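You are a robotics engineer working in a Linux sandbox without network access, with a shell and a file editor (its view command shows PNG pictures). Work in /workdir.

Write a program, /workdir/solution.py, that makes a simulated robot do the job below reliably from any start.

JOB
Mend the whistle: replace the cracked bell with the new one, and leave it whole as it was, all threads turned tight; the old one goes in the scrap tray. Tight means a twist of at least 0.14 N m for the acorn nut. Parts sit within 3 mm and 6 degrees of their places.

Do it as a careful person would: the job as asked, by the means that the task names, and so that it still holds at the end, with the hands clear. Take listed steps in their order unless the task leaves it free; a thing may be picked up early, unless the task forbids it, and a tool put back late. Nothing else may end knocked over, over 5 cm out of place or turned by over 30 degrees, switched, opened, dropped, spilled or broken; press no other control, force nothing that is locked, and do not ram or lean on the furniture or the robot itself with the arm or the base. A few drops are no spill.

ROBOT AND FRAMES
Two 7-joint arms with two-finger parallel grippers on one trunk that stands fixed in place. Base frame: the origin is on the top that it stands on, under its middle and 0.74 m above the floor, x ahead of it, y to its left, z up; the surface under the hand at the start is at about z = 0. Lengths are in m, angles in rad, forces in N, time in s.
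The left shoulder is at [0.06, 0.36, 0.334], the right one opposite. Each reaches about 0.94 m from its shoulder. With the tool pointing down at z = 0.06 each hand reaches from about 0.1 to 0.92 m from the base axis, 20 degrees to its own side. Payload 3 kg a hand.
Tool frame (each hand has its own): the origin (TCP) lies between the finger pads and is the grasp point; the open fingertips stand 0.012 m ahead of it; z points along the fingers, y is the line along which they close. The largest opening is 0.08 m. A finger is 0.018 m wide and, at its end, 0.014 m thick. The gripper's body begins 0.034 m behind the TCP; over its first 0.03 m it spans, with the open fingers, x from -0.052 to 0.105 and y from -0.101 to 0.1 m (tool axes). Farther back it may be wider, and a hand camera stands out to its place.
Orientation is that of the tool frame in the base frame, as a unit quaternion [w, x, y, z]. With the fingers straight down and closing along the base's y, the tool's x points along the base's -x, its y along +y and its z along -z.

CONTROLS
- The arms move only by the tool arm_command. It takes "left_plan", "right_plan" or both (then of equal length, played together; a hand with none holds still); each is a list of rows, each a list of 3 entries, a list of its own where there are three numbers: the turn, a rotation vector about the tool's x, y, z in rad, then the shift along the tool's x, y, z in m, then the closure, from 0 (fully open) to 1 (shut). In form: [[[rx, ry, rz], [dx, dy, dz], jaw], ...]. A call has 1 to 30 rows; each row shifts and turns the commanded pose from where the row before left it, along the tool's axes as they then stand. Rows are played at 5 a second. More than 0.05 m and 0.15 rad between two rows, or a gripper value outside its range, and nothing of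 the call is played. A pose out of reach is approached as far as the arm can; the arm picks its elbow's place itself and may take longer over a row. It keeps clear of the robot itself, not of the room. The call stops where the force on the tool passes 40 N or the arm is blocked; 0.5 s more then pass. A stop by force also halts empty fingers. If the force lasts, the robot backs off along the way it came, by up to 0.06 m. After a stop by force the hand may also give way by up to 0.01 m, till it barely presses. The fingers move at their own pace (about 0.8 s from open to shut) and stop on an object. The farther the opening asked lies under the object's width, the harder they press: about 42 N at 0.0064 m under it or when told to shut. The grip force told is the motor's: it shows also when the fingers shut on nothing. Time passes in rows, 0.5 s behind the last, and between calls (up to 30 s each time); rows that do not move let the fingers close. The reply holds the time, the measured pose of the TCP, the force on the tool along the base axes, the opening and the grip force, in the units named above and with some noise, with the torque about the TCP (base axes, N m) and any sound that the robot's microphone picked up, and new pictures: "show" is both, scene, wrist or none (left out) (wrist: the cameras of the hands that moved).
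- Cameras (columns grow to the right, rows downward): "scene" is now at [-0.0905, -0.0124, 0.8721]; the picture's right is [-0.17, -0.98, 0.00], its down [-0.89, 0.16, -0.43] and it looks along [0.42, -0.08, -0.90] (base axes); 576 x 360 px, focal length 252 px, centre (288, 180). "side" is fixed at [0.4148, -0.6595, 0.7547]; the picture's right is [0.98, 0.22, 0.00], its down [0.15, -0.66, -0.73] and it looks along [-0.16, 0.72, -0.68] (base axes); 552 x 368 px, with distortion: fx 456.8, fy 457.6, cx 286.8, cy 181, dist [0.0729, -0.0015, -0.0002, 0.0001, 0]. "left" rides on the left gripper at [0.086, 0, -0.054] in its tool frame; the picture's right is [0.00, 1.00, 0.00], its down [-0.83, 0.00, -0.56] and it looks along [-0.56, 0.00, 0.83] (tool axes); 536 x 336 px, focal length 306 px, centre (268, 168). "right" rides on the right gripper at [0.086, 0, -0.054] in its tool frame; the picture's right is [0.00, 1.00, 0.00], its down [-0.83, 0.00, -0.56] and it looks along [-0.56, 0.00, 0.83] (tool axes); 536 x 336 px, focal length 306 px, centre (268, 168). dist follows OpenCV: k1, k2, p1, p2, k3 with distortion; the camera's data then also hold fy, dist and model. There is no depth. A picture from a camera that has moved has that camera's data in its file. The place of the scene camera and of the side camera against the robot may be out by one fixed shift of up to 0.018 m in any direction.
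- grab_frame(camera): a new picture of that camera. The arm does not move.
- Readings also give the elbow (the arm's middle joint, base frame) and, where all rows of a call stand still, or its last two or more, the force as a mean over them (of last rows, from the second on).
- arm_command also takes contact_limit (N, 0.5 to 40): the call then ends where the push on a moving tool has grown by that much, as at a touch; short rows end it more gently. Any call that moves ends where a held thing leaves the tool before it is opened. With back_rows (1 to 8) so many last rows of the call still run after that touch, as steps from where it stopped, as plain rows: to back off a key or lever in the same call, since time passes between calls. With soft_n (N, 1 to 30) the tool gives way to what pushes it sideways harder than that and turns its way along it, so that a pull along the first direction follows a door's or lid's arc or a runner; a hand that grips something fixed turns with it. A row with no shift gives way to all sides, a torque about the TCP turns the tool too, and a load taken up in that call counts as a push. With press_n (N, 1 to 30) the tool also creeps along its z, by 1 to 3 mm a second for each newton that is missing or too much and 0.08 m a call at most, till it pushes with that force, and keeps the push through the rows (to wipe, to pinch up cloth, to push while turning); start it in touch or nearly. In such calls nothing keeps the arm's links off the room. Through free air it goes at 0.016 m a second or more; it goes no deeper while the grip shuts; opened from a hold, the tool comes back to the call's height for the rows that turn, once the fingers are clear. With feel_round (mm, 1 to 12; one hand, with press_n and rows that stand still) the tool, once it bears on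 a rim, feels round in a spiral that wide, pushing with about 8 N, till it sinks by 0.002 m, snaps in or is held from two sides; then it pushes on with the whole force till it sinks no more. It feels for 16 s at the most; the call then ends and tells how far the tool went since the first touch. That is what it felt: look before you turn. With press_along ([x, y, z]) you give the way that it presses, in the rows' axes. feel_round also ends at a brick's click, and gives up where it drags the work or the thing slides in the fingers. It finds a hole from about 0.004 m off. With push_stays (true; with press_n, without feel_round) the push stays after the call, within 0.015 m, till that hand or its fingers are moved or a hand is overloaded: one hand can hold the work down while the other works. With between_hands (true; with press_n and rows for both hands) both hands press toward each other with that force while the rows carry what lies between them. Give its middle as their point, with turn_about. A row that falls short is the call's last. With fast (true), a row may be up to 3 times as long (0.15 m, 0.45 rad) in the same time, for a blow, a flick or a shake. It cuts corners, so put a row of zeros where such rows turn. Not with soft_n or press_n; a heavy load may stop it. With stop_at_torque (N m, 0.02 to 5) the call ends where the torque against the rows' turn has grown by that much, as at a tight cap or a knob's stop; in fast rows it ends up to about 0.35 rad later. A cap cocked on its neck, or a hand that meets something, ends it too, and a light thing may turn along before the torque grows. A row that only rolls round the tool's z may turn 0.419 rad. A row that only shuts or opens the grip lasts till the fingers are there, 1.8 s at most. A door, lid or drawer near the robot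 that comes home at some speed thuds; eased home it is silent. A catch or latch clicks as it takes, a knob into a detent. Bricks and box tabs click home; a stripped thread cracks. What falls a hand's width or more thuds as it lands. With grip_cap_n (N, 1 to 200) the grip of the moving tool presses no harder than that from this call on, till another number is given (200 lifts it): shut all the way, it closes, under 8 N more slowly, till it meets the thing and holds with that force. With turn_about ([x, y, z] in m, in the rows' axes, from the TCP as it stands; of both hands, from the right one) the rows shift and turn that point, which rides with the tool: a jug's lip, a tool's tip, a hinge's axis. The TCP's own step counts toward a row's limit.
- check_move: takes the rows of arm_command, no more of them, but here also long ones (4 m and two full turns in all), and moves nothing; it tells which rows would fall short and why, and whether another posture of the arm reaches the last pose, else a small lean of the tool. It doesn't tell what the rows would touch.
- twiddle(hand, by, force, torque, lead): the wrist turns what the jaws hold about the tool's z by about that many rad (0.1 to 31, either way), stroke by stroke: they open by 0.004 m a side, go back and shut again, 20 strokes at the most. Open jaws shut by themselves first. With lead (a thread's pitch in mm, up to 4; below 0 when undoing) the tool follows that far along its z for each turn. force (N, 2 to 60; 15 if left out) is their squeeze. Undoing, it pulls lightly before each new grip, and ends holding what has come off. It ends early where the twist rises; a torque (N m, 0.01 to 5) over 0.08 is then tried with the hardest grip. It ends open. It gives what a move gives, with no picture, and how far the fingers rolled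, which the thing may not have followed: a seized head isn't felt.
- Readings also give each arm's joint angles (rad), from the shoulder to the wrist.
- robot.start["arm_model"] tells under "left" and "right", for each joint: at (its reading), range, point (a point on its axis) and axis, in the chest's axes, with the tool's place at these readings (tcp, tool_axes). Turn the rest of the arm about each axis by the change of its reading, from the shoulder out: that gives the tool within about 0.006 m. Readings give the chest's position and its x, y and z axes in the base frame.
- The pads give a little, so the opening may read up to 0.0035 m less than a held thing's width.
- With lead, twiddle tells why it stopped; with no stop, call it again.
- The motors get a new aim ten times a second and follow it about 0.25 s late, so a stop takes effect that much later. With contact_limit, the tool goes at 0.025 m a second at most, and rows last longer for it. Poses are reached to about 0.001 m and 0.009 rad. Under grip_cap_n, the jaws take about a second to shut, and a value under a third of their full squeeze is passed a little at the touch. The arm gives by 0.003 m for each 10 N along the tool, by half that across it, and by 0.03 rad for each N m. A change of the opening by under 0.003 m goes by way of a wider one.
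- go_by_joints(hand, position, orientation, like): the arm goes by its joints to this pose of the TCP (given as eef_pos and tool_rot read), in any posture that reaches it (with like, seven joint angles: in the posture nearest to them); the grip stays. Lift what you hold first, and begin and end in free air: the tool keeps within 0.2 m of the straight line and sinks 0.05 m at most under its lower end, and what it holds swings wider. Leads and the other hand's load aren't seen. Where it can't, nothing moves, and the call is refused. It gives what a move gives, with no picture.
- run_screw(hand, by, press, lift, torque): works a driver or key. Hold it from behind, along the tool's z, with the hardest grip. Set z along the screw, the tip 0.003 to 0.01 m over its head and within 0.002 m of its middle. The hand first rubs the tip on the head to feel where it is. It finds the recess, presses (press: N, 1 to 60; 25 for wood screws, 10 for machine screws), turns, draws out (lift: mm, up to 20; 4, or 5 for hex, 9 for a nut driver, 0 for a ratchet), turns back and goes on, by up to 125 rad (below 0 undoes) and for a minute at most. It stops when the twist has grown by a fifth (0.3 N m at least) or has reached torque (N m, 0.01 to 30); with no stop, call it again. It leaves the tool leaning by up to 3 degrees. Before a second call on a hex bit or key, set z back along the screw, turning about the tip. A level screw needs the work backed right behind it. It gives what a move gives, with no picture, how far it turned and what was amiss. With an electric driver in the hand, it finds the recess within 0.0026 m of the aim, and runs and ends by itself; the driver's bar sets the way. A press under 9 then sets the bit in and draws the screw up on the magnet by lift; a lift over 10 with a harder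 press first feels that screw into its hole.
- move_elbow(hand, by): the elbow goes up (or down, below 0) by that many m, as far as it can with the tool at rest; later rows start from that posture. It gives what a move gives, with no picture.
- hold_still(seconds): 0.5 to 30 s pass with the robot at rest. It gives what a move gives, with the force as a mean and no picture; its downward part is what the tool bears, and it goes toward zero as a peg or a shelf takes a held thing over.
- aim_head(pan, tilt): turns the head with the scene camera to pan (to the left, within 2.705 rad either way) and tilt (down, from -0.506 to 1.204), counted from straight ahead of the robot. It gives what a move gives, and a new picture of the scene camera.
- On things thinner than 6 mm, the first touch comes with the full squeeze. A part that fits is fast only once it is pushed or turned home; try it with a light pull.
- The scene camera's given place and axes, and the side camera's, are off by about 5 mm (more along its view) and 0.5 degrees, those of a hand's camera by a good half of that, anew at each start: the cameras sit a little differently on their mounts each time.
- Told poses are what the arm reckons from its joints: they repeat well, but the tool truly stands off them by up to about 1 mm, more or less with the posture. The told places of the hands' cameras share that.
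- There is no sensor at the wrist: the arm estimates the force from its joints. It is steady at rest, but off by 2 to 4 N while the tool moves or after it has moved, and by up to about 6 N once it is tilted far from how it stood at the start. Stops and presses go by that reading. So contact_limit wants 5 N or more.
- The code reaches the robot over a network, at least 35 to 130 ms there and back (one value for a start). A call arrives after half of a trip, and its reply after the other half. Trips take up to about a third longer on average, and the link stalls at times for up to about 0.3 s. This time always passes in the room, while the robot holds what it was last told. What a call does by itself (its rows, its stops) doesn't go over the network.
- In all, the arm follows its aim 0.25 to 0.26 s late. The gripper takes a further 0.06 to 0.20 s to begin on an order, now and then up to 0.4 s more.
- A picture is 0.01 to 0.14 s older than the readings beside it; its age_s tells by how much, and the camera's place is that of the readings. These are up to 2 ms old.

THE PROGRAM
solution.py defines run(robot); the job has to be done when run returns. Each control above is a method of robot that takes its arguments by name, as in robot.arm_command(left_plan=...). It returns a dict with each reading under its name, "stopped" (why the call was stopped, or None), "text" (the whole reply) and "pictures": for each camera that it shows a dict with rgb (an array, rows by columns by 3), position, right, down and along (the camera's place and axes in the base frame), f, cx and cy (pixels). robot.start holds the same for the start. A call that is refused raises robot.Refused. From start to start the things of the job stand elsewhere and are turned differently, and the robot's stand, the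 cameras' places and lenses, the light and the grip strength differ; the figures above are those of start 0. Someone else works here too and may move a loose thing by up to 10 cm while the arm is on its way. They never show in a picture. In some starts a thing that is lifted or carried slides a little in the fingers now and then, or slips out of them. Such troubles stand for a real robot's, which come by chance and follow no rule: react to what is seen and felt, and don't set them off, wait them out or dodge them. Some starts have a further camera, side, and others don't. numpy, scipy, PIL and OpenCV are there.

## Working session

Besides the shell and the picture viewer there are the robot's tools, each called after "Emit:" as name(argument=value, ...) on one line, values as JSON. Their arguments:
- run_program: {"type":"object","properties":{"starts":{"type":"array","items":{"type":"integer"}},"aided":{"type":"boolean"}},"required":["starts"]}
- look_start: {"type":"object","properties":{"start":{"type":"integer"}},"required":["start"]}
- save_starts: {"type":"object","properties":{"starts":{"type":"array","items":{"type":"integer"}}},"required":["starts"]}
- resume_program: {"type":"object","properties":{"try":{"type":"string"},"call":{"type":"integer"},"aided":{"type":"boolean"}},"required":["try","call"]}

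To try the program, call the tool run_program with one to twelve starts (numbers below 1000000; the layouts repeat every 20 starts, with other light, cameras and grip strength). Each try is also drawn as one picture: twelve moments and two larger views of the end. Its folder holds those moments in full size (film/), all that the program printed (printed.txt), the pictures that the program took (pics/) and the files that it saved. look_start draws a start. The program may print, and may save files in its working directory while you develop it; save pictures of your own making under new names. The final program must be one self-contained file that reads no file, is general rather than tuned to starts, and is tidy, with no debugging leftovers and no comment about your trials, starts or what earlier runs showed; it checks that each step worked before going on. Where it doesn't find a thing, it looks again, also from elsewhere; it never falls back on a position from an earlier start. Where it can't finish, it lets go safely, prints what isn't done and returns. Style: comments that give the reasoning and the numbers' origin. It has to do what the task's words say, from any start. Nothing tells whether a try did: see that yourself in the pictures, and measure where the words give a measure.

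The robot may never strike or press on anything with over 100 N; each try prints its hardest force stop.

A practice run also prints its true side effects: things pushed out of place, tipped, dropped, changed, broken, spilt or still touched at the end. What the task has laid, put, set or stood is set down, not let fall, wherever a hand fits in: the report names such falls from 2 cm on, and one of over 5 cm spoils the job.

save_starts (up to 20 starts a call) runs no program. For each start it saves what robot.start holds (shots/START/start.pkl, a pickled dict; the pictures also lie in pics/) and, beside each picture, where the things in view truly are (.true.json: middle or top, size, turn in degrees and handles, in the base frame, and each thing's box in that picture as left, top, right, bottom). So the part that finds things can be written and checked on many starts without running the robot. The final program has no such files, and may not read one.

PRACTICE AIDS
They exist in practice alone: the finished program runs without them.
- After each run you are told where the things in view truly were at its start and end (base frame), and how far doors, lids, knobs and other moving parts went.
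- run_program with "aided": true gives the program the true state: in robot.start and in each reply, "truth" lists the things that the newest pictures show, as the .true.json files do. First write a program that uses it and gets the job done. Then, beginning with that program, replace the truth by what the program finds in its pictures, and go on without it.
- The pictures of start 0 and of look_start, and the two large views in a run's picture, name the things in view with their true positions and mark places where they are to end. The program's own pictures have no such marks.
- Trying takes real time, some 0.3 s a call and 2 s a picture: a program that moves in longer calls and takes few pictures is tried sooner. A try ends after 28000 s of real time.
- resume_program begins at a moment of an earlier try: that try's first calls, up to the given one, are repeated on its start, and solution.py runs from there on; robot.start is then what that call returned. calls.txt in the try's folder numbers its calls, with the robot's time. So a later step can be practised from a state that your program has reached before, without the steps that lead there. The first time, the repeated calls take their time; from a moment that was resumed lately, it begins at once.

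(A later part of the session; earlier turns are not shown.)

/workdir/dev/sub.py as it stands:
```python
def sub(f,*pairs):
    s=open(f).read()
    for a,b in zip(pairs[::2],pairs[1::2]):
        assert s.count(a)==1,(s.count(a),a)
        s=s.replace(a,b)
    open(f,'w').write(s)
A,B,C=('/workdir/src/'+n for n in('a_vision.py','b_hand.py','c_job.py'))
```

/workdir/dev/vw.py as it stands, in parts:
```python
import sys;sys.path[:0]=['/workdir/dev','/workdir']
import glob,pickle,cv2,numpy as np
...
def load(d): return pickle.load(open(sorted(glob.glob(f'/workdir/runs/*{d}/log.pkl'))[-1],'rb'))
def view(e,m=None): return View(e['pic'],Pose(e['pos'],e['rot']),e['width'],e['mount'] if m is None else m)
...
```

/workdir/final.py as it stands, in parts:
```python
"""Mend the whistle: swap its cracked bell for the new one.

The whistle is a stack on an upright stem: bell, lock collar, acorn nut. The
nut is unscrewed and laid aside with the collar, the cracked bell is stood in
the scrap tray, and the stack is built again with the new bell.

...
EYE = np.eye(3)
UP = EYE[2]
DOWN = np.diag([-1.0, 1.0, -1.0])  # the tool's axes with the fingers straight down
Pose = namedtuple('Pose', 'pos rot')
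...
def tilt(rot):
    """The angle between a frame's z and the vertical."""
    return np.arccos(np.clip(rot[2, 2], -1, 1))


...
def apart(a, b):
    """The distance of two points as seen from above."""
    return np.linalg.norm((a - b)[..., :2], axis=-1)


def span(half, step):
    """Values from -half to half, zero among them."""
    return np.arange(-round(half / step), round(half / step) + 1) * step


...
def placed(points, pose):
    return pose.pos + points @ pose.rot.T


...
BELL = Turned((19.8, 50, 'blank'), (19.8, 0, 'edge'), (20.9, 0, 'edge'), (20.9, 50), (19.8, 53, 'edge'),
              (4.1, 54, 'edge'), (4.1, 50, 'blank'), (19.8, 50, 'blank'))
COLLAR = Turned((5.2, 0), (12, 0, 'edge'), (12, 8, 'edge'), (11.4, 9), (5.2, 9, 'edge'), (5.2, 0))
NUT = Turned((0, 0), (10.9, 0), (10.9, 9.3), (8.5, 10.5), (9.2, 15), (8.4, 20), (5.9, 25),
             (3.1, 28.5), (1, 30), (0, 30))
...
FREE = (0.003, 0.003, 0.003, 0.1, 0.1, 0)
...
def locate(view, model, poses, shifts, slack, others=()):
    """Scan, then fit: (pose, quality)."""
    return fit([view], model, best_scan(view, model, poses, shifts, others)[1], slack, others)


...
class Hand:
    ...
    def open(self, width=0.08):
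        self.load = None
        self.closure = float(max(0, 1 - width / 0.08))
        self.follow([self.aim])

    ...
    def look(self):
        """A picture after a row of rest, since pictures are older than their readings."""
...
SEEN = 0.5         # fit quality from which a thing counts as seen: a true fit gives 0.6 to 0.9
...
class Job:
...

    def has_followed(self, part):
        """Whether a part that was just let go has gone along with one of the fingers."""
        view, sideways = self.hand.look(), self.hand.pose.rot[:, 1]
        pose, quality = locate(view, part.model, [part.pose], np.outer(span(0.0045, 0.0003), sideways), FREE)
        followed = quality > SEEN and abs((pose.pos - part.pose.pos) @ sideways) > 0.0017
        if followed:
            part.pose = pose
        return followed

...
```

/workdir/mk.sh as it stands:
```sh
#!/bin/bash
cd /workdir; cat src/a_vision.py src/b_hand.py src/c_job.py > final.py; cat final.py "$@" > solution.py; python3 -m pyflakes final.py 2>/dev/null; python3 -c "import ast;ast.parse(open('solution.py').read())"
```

```bash
cd /workdir; cat > dev/cling2.py <<'EOF'
import sys;sys.path[:0]=['/workdir/dev']
from vw import *
from multiprocessing import Pool
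import os
S={'acorn nut':NUT,'lock collar':COLLAR,'cracked bell':BELL,'new bell':BELL}
def one(f):
    try: L=pickle.load(open(f,'rb'))
    except Exception: return []
    out=[]
    for k,e in enumerate(L):
        if e['tag']!='has_followed' or not e['truth'] or L[k-1]['tag']=='has_followed': continue
        T=[t for t in e['truth'] if t['name'] in S and 'centre' in t]
        if not T: continue
        t=min(T,key=lambda t:np.linalg.norm(np.array(t['centre'])-e['pos']+UP*(.016 if 'bell' in t['name'] else .004)))
        if t['tilt']>6 or tilt(e['rot']@DOWN)>.05 or apart(np.array(t['centre']),e['pos'])>.008: continue
        sh=S[t['name']];v=view(e);s=e['rot'][:,1];foot=np.array(t['centre'])-UP*sh.height/2
        true=(foot-e['pos'])@s;start=Pose(foot-s*true,EYE)
        p,q=locate(v,[(sh,0.)],[start],np.outer(span(.0045,.0003),s),FREE)
        own=(e['pos']-start.pos)@start.rot
        out.append((f.split('/')[-2],k,t['name'],q,true*1e3,t['tilt'],(p.pos-start.pos)@s*1e3,(placed(own,p)-e['pos'])@s*1e3))
    return out
fs=sorted(glob.glob('/workdir/runs/06[0-4]*/log.pkl')+glob.glob('/workdir/runs/07[46]*/log.pkl')+glob.glob('/workdir/runs/081*/log.pkl'))
with Pool(min(6,os.cpu_count())) as P: R=sum(P.map(one,fs),[])
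print(len(R))
for n in S:
    r=[x for x in R if x[2]==n and x[3]>.5]
    print(n,len(r),'at pads |mm| sorted tail',np.round(np.sort([abs(x[7]) for x in r])[-22:],1))
for x in R:
    if x[3]>.5 and (abs(x[6])>1.7)!=(abs(x[7])>1.7): print('differs %s #%d %s q %.2f true %.1f tilt %s foot %.1f pads %.1f'%x)
EOF
time python3 dev/cling2.py
```

```text
237
acorn nut 51 at pads |mm| sorted tail [0.2 0.2 0.2 0.2 0.2 0.2 0.2 0.2 0.2 0.2 0.2 0.2 0.3 0.3 0.3 0.3 0.3 0.4 0.4 0.4 0.5 0.5]
lock collar 91 at pads |mm| sorted tail [0.3 0.3 0.3 0.3 0.4 0.4 0.4 0.4 0.4 0.4 0.4 0.4 0.4 0.5 0.5 0.5 0.5 0.5 0.6 0.6 1.1 1.1]
cracked bell 49 at pads |mm| sorted tail [0.3 0.3 0.4 0.4 0.4 0.4 0.5 0.6 0.9 1.6 1.9 2.1 2.4 2.7 2.7 2.8 2.9 3.  3.  3.1 3.1 3.3]
new bell 44 at pads |mm| sorted tail [0.2 0.2 0.2 0.3 0.3 0.3 0.3 0.3 0.4 0.4 0.5 0.6 0.6 0.6 0.7 0.7 0.7 0.7 0.8 0.9 0.9 1. ]
real	0m6.952s
user	0m9.654s
sys	0m2.226s
```

```bash
cd /workdir/dev && python3 - <<'EOF'
from sub import *
sub(C,'''        """Whether a part that was just let go has gone along with one of the fingers."""
        view, sideways = self.hand.look(), self.hand.pose.rot[:, 1]
        pose, quality = locate(view, part.model, [part.pose], np.outer(span(0.0045, 0.0003), sideways), FREE)
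        followed = quality > SEEN and abs((pose.pos - part.pose.pos) @ sideways) > 0.0017
''','''        """Whether a part that was just let go has gone along with a finger for over half of its 3 mm."""
        view = self.hand.look()
        centre, sideways = view.tool.pos, view.tool.rot[:, 1]
        pose, quality = locate(view, part.model, [part.pose], np.outer(span(0.0045, 0.0003), sideways), FREE)
        # It may tip over with its foot in place, so its point between the pads is what tells.
        gripped = (centre - part.pose.pos) @ part.pose.rot
        followed = quality > SEEN and abs((placed(gripped, pose) - centre) @ sideways) > 0.0015
''')
EOF
cd /workdir; ./mk.sh; cmp final.py solution.py && echo plain; awk 'length>120' solution.py; diff good_078.py solution.py
```

```text
plain
1348,1349c1348,1350
<         """Whether a part that was just let go has gone along with one of the fingers."""
<         view, sideways = self.hand.look(), self.hand.pose.rot[:, 1]
---
>         """Whether a part that was just let go has gone along with a finger for over half of its 3 mm."""
>         view = self.hand.look()
>         centre, sideways = view.tool.pos, view.tool.rot[:, 1]
1351c1352,1354
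<         followed = quality > SEEN and abs((pose.pos - part.pose.pos) @ sideways) > 0.0017
---
>         # It may tip over with its foot in place, so its point between the pads is what tells.
>         gripped = (centre - part.pose.pos) @ part.pose.rot
>         followed = quality > SEEN and abs((placed(gripped, pose) - centre) @ sideways) > 0.0015
```

Emit:
run_program(starts=[1044,1045,1046,1047,1048,1049,1050,1051,1052,1053,1054,1055], aided=false)

```text
start 1044: the program ran to its end; ended at 879 s after 657 calls; force stops 0; side effects: none; picture: runs/083_start1044/film.png
truly, at the start (base frame, m): new bell middle [0.369, 0.185, 0.036], turned -175.0 degrees; lock collar middle [0.36, 0.02, 0.147], turned -90.0 degrees; acorn nut middle [0.36, 0.02, 0.167], turned -90.0 degrees; cracked bell middle [0.36, 0.02, 0.116], turned -90.0 degrees; scrap tray top [0.35, -0.13, 0.013], turned 90.0 degrees; leaflet middle [0.58, 0.047, 0.133], turned -94.0 degrees; whistle body middle [0.36, 0.019, 0.085], turned -90.0 degrees; whistle board middle [0.35, 0.02, 0.005], turned -90.0 degrees; scrap tray middle [0.35, -0.13, 0.023], turned -90.0 degrees
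truly, at the end (base frame, m): new bell middle [0.359, 0.02, 0.116], turned 160.0 degrees; lock collar middle [0.359, 0.02, 0.147], turned -93.0 degrees; acorn nut middle [0.359, 0.02, 0.167], turned 28.0 degrees; cracked bell middle [0.35, -0.128, 0.04], turned -67.0 degrees; scrap tray top [0.35, -0.13, 0.013], turned 90.0 degrees
The whistle is mended.

start 1045: the program ran to its end; ended at 882 s after 655 calls; force stops 0; side effects: none; picture: runs/083_start1045/film.png
truly, at the start (base frame, m): new bell middle [0.349, 0.24, 0.036], turned 144.0 degrees; lock collar middle [0.36, 0.02, 0.147], turned -90.0 degrees; acorn nut middle [0.36, 0.02, 0.167], turned -90.0 degrees; cracked bell middle [0.36, 0.02, 0.116], turned -90.0 degrees; scrap tray top [0.35, -0.13, 0.013], turned 90.0 degrees; leaflet middle [0.585, 0.053, 0.133], turned -95.0 degrees; scrap tray middle [0.35, -0.13, 0.023], turned -90.0 degrees; whistle body middle [0.36, 0.019, 0.085], turned -90.0 degrees
truly, at the end (base frame, m): new bell middle [0.36, 0.021, 0.116], turned 118.0 degrees; lock collar middle [0.36, 0.02, 0.147], turned -117.0 degrees; acorn nut middle [0.359, 0.02, 0.167], turned 20.0 degrees; cracked bell middle [0.35, -0.129, 0.04], turned -67.0 degrees; scrap tray top [0.35, -0.13, 0.013], turned 90.0 degrees
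The whistle is mended.

start 1046: the program ran to its end; ended at 1025 s after 726 calls; force stops 0; side effects: none; picture: runs/083_start1046/film.png
truly, at the start (base frame, m): new bell middle [0.369, 0.118, 0.036], turned 115.0 degrees; lock collar middle [0.36, -0.08, 0.147], turned -90.0 degrees; acorn nut middle [0.36, -0.08, 0.167], turned -90.0 degrees; cracked bell middle [0.36, -0.08, 0.116], turned -90.0 degrees; scrap tray top [0.35, -0.23, 0.013], turned 90.0 degrees; leaflet middle [0.573, -0.206, 0.133], turned -87.0 degrees; whistle body middle [0.36, -0.081, 0.085], turned -90.0 degrees; whistle board middle [0.35, -0.08, 0.005], turned -90.0 degrees; scrap tray middle [0.35, -0.23, 0.023], turned -90.0 degrees
truly, at the end (base frame, m): new bell middle [0.359, -0.08, 0.116], turned 90.0 degrees; lock collar middle [0.359, -0.08, 0.147], turned 8.0 degrees; acorn nut middle [0.359, -0.081, 0.167], turned 3.0 degrees; cracked bell middle [0.348, -0.229, 0.04], turned -59.0 degrees; scrap tray top [0.35, -0.23, 0.013], turned 90.0 degrees; leaflet middle [0.573, -0.206, 0.133], turned -87.0 degrees; scrap tray middle [0.35, -0.23, 0.023], turned -90.0 degrees
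Trouble: the acorn nut did not come down on its place.
Trouble: the acorn nut did not come down on its place.
Trouble: the acorn nut did not come down on its place.
The whistle is mended.

start 1047: the program ran to its end; ended at 870 s after 661 calls; force stops 0; side effects: none; picture: runs/083_start1047/film.png
truly, at the start (base frame, m): new bell middle [0.312, 0.233, 0.036], turned -141.0 degrees; lock collar middle [0.26, 0.07, 0.147], turned -90.0 degrees; acorn nut middle [0.26, 0.07, 0.167], turned -90.0 degrees; cracked bell middle [0.26, 0.07, 0.116], turned -90.0 degrees; scrap tray top [0.25, -0.08, 0.013], turned 90.0 degrees; leaflet middle [0.465, -0.009, 0.133], turned -90.0 degrees
truly, at the end (base frame, m): new bell middle [0.257, 0.07, 0.116], turned -168.0 degrees; lock collar middle [0.257, 0.07, 0.147], turned -86.0 degrees; acorn nut middle [0.257, 0.07, 0.167], turned 42.0 degrees; cracked bell middle [0.25, -0.08, 0.04], turned -67.0 degrees; scrap tray top [0.25, -0.08, 0.013], turned 90.0 degrees
The whistle is mended.

start 1048: the program ran to its end; ended at 1012 s after 722 calls; force stops 0; side effects: none; picture: runs/083_start1048/film.png
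truly, at the start (base frame, m): new bell middle [0.273, 0.135, 0.036], turned 80.0 degrees; lock collar middle [0.21, -0.03, 0.147], turned -90.0 degrees; acorn nut middle [0.21, -0.03, 0.167], turned -90.0 degrees; cracked bell middle [0.21, -0.03, 0.116], turned -90.0 degrees; scrap tray top [0.2, -0.18, 0.013], turned 90.0 degrees; leaflet middle [0.445, 0.035, 0.133], turned -99.0 degrees; whistle body middle [0.21, -0.031, 0.085], turned -90.0 degrees
truly, at the end (base frame, m): new bell middle [0.209, -0.03, 0.116], turned 54.0 degrees; lock collar middle [0.209, -0.03, 0.147], turned 24.0 degrees; acorn nut middle [0.209, -0.03, 0.167], turned 24.0 degrees; cracked bell middle [0.202, -0.179, 0.04], turned -111.0 degrees; scrap tray top [0.2, -0.18, 0.013], turned 90.0 degrees
Trouble: the right hand stopped 18 mm short of its aim.
The whistle is mended.

start 1049: the program ran to its end; ended at 953 s after 696 calls; force stops 0; side effects: none; picture: runs/083_start1049/film.png
truly, at the start (base frame, m): new bell middle [0.217, -0.017, 0.036], turned -102.0 degrees; lock collar middle [0.31, -0.08, 0.147], turned -90.0 degrees; acorn nut middle [0.31, -0.08, 0.167], turned -90.0 degrees; cracked bell middle [0.31, -0.08, 0.116], turned -90.0 degrees; scrap tray top [0.3, -0.23, 0.013], turned 90.0 degrees; leaflet middle [0.532, -0.015, 0.133], turned -90.0 degrees; whistle body middle [0.31, -0.081, 0.085], turned -90.0 degrees; scrap tray middle [0.3, -0.23, 0.023], turned -90.0 degrees; whistle board middle [0.3, -0.08, 0.005], turned -90.0 degrees
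truly, at the end (base frame, m): new bell middle [0.309, -0.08, 0.116], turned -127.0 degrees; lock collar middle [0.31, -0.079, 0.147], turned -89.0 degrees; acorn nut middle [0.31, -0.08, 0.167], turned 20.0 degrees; cracked bell middle [0.303, -0.23, 0.04], turned -111.0 degrees; scrap tray top [0.3, -0.23, 0.013], turned 90.0 degrees; scrap tray middle [0.3, -0.23, 0.023], turned -90.0 degrees
The whistle is mended.

start 1050: the program ran to its end; ended at 851 s after 629 calls; force stops 0; side effects: none; picture: runs/083_start1050/film.png
truly, at the start (base frame, m): new bell middle [0.211, 0.24, 0.036], turned 125.0 degrees; lock collar middle [0.26, 0.07, 0.147], turned -90.0 degrees; acorn nut middle [0.26, 0.07, 0.167], turned -90.0 degrees; cracked bell middle [0.26, 0.07, 0.116], turned -90.0 degrees; scrap tray top [0.25, -0.08, 0.013], turned 90.0 degrees; leaflet middle [0.511, 0.142, 0.133], turned -91.0 degrees
truly, at the end (base frame, m): new bell middle [0.26, 0.07, 0.116], turned 100.0 degrees; lock collar middle [0.259, 0.07, 0.147], turned -91.0 degrees; acorn nut middle [0.26, 0.07, 0.167], turned 20.0 degrees; cracked bell middle [0.25, -0.079, 0.04], turned -67.0 degrees; scrap tray top [0.25, -0.08, 0.013], turned 90.0 degrees
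The whistle is mended.

start 1051: the program ran to its end; ended at 964 s after 729 calls; force stops 0; side effects: none; picture: runs/083_start1051/film.png
truly, at the start (base frame, m): new bell middle [0.281, 0.283, 0.036], turned -159.0 degrees; lock collar middle [0.36, 0.12, 0.147], turned -90.0 degrees; acorn nut middle [0.36, 0.12, 0.167], turned -90.0 degrees; cracked bell middle [0.36, 0.12, 0.116], turned -90.0 degrees; scrap tray top [0.35, -0.03, 0.013], turned 90.0 degrees; leaflet middle [0.593, 0.022, 0.133], turned -93.0 degrees; scrap tray middle [0.35, -0.03, 0.023], turned -90.0 degrees; whistle body middle [0.36, 0.119, 0.085], turned -90.0 degrees; whistle board middle [0.35, 0.12, 0.005], turned -90.0 degrees
truly, at the end (base frame, m): new bell middle [0.361, 0.119, 0.116], turned 171.0 degrees; lock collar middle [0.361, 0.12, 0.147], turned -42.0 degrees; acorn nut middle [0.361, 0.12, 0.167], turned 16.0 degrees; cracked bell middle [0.349, -0.028, 0.04], turned -67.0 degrees; scrap tray top [0.35, -0.03, 0.013], turned 90.0 degrees
The whistle is mended.

start 1052: the program ran to its end; ended at 859 s after 647 calls; force stops 0; side effects: none; picture: runs/083_start1052/film.png
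truly, at the start (base frame, m): new bell middle [0.341, 0.152, 0.036], turned 153.0 degrees; lock collar middle [0.26, 0.02, 0.147], turned -90.0 degrees; acorn nut middle [0.26, 0.02, 0.167], turned -90.0 degrees; cracked bell middle [0.26, 0.02, 0.116], turned -90.0 degrees; scrap tray top [0.25, -0.13, 0.013], turned 90.0 degrees; leaflet middle [0.511, -0.029, 0.133], turned -89.0 degrees; scrap tray middle [0.25, -0.13, 0.023], turned -90.0 degrees
truly, at the end (base frame, m): new bell middle [0.259, 0.02, 0.116], turned 128.0 degrees; lock collar middle [0.259, 0.02, 0.147], turned -104.0 degrees; acorn nut middle [0.259, 0.019, 0.167], turned 23.0 degrees; cracked bell middle [0.25, -0.13, 0.04], turned -66.0 degrees; scrap tray top [0.25, -0.13, 0.013], turned 90.0 degrees
The whistle is mended.

start 1053: the program ran to its end; ended at 841 s after 668 calls; force stops 0; side effects: none; picture: runs/083_start1053/film.png
truly, at the start (base frame, m): new bell middle [0.268, 0.256, 0.036], turned 159.0 degrees; lock collar middle [0.21, 0.07, 0.147], turned -90.0 degrees; acorn nut middle [0.21, 0.07, 0.167], turned -90.0 degrees; cracked bell middle [0.21, 0.07, 0.116], turned -90.0 degrees; scrap tray top [0.2, -0.08, 0.013], turned 90.0 degrees; leaflet middle [0.43, 0.178, 0.133], turned -93.0 degrees
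truly, at the end (base frame, m): new bell middle [0.209, 0.07, 0.116], turned 132.0 degrees; lock collar middle [0.21, 0.069, 0.147], turned -91.0 degrees; acorn nut middle [0.209, 0.07, 0.167], turned 4.0 degrees; cracked bell middle [0.199, -0.078, 0.04], turned -67.0 degrees; scrap tray top [0.2, -0.08, 0.013], turned 90.0 degrees
The whistle is mended.

start 1054: the program ran to its end; ended at 839 s after 648 calls; force stops 0; side effects: none; picture: runs/083_start1054/film.png
truly, at the start (base frame, m): new bell middle [0.224, 0.23, 0.036], turned 146.0 degrees; lock collar middle [0.26, 0.07, 0.147], turned -90.0 degrees; acorn nut middle [0.26, 0.07, 0.167], turned -90.0 degrees; cracked bell middle [0.26, 0.07, 0.116], turned -90.0 degrees; scrap tray top [0.25, -0.08, 0.013], turned 90.0 degrees; leaflet middle [0.481, 0.079, 0.133], turned -93.0 degrees; whistle body middle [0.26, 0.069, 0.085], turned -90.0 degrees; scrap tray middle [0.25, -0.08, 0.023], turned -90.0 degrees
truly, at the end (base frame, m): new bell middle [0.26, 0.07, 0.116], turned 121.0 degrees; lock collar middle [0.26, 0.07, 0.147], turned -82.0 degrees; acorn nut middle [0.26, 0.07, 0.167], turned 26.0 degrees; cracked bell middle [0.248, -0.076, 0.04], turned -67.0 degrees; scrap tray top [0.25, -0.08, 0.013], turned 90.0 degrees
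The whistle is mended.

start 1055: the program ran to its end; ended at 885 s after 651 calls; force stops 0; side effects: none; picture: runs/083_start1055/film.png
truly, at the start (base frame, m): new bell middle [0.303, 0.24, 0.036], turned 79.0 degrees; lock collar middle [0.26, 0.07, 0.147], turned -90.0 degrees; acorn nut middle [0.26, 0.07, 0.167], turned -90.0 degrees; cracked bell middle [0.26, 0.07, 0.116], turned -90.0 degrees; scrap tray top [0.25, -0.08, 0.013], turned 90.0 degrees; leaflet middle [0.517, -0.037, 0.133], turned -91.0 degrees
truly, at the end (base frame, m): new bell middle [0.26, 0.069, 0.116], turned 54.0 degrees; lock collar middle [0.26, 0.069, 0.147], turned -94.0 degrees; acorn nut middle [0.26, 0.069, 0.167], turned -66.0 degrees; cracked bell middle [0.25, -0.079, 0.04], turned -68.0 degrees; scrap tray top [0.25, -0.08, 0.013], turned 90.0 degrees
Trouble: the acorn nut is not where it was.
The whistle is mended.
```

```bash
cd /workdir; cp solution.py good_083.py; cp -r src src_bak_083; python3 - <<'EOF'
import glob,cv2,numpy as np
r='083_start1046'
f=sorted(glob.glob(f'runs/{r}/pics/*.png'),key=lambda p:int(p.split('/')[-1].split('_')[0]))
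f=[p for p in f if int(p.split('/')[-1].split('_')[0])>0]
sel=f[34:46]
ims=[]
for p in sel:
    im=cv2.resize(cv2.imread(p)[136:336,168:368],None,fx=2,fy=2,interpolation=cv2.INTER_CUBIC);cv2.putText(im,p.split('/')[-1],(3,12),0,.45,(0,0,255),1);ims.append(im)
cv2.imwrite('/tmp/a.png',np.vstack([np.hstack(ims[i:i+4]) for i in range(0,12,4)]))
EOF
grep -c "did not come down" runs/0[678]*/printed.txt | grep -v ":0"; awk '$2>=330 && $2<=342' runs/081_start241/calls.txt
```

```text
runs/081_start241/printed.txt:2
runs/083_start1046/printed.txt:3
259 333.6 s arm_command
260 334.4 s arm_command
261 335.2 s arm_command
262 336.5 s arm_command
263 337.7 s arm_command
264 338.9 s arm_command
```

View /tmp/a.png

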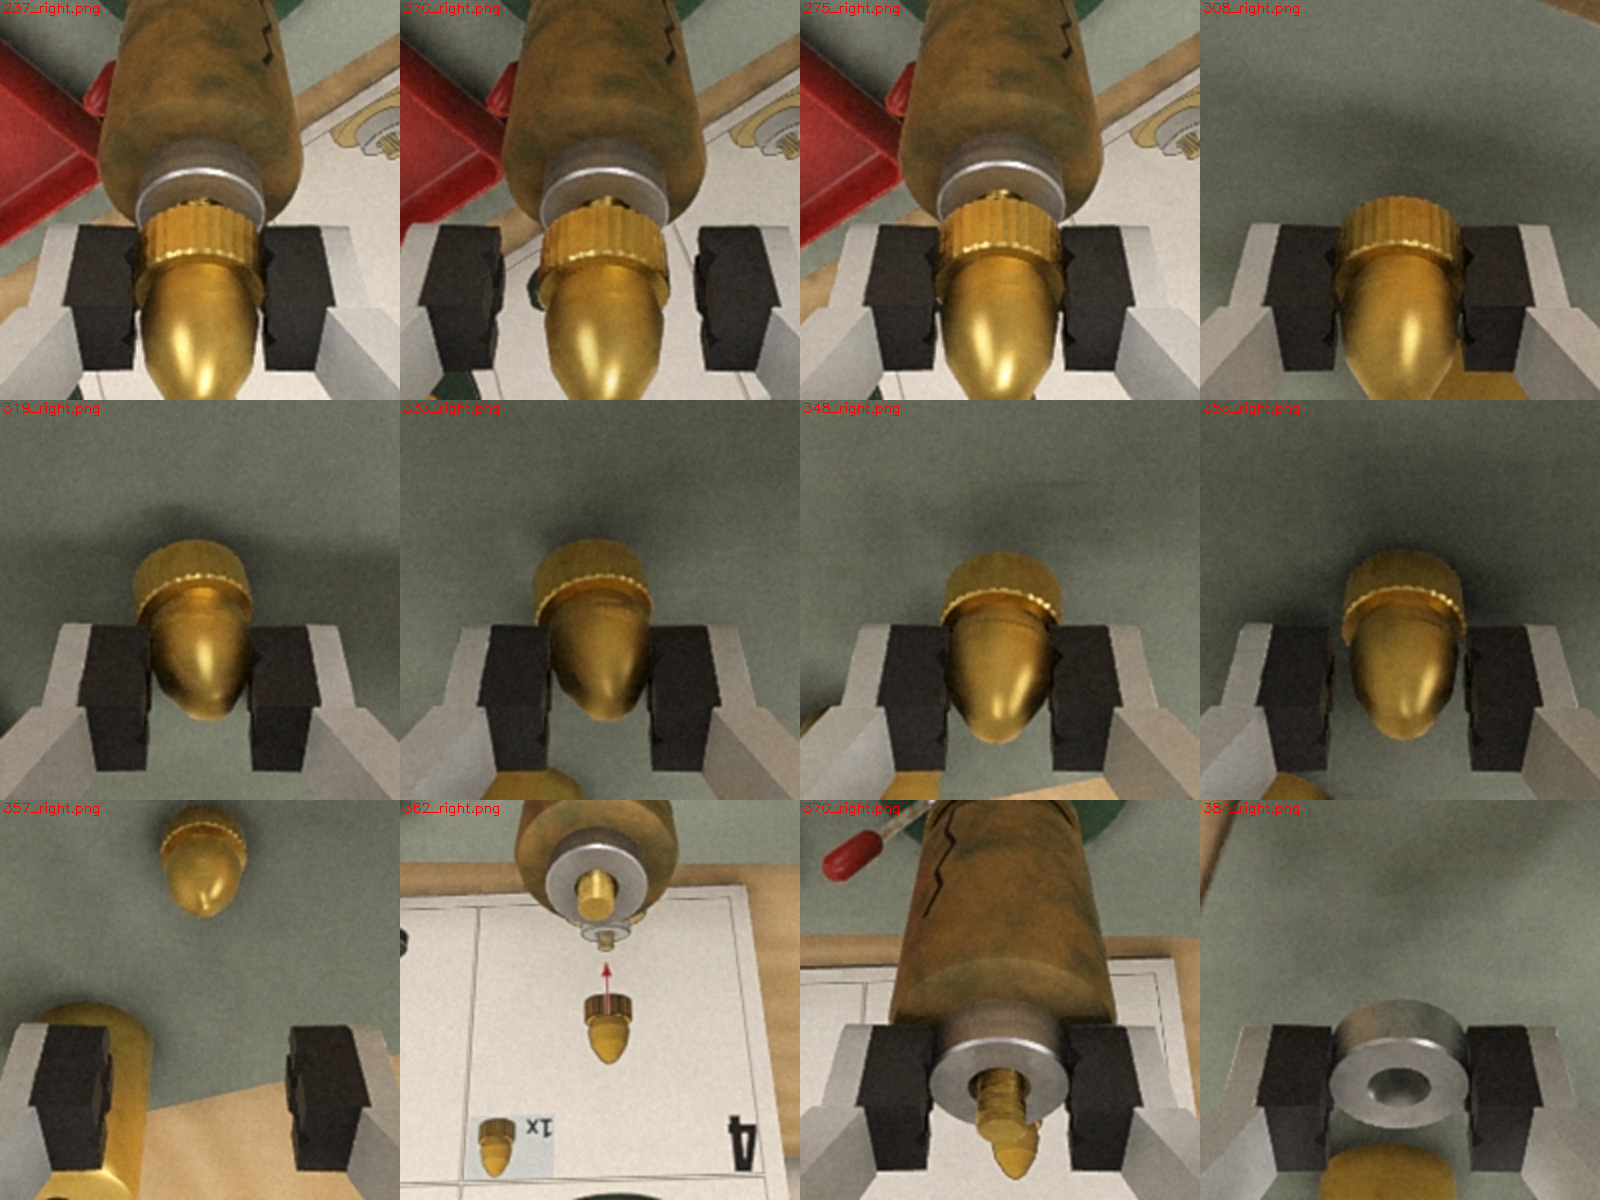

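```bash
cd /workdir && cmp solution.py good_083.py && echo same && wc -l solution.py && python3 -c "import ast;ast.parse(open('solution.py').read());print('parses')" && grep -nE "open\(|truth|pickle|imwrite|\.save\(|start [0-9]|trial|debug|TODO" solution.py | head -20; sed -n 1,60p solution.py
```

```text
same
1679 solution.py
parses
641:    def open(self, width=0.08):
937:        self.hand.open()
999:        hand.open()
1268:        hand.open(2 * part.shape.radius + 0.02)
1303:        hand.open(width + GAP)
1367:            hand.open(held + gap)
1372:        hand.open(held + max(GAP, gap + 0.004))
1476:        hand.open(2 * NUT.radius + 0.012)
1629:            hand.open(min(0.08, max(hand.opening + GAP, 0.04)))
"""Mend the whistle: swap its cracked bell for the new one.

The whistle is a stack on an upright stem: bell, lock collar, acorn nut. The
nut is unscrewed and laid aside with the collar, the cracked bell is stood in
the scrap tray, and the stack is built again with the new bell.

Everything is found in the pictures of the hand cameras, by fitting the things'
outlines to the edges in them. Sizes are those of the things themselves, as
measured in close pictures from several sides. Lengths are in m and angles in
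rad, but the profiles are in mm.
"""
from collections import namedtuple
from contextlib import suppress
from functools import lru_cache
from operator import itemgetter

import cv2
import numpy as np
from scipy.spatial.transform import Rotation

EYE = np.eye(3)
UP = EYE[2]
DOWN = np.diag([-1.0, 1.0, -1.0])  # the tool's axes with the fingers straight down

Pose = namedtuple('Pose', 'pos rot')
# A pose that the hand might take round something of that width, what it is meant for,
# and further poses that must be open to the hand as well.
Option = namedtuple('Option', 'cost tool width purpose later', defaults=[None, ()])
first, second = itemgetter(0), itemgetter(1)


# ------------------------------------------------------------------ geometry

def turn(vector):
    return Rotation.from_rotvec(vector).as_matrix()


def rotvec(rot):
    return Rotation.from_matrix(rot).as_rotvec()


def unit(vectors):
    return vectors / np.linalg.norm(vectors, axis=-1, keepdims=True)


def facing(yaw, lean=0.0):
    """The tool pointing down, turned about the vertical and leant toward its camera."""
    return turn(UP * yaw) @ turn([0, lean, 0]) @ DOWN


def yaw_of(rot):
    """How far the tool is turned about the vertical, by the line along which its fingers close."""
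    return np.arctan2(-rot[0, 1], rot[1, 1])


def tilt(rot):
    """The angle between a frame's z and the vertical."""
    return np.arccos(np.clip(rot[2, 2], -1, 1))
```

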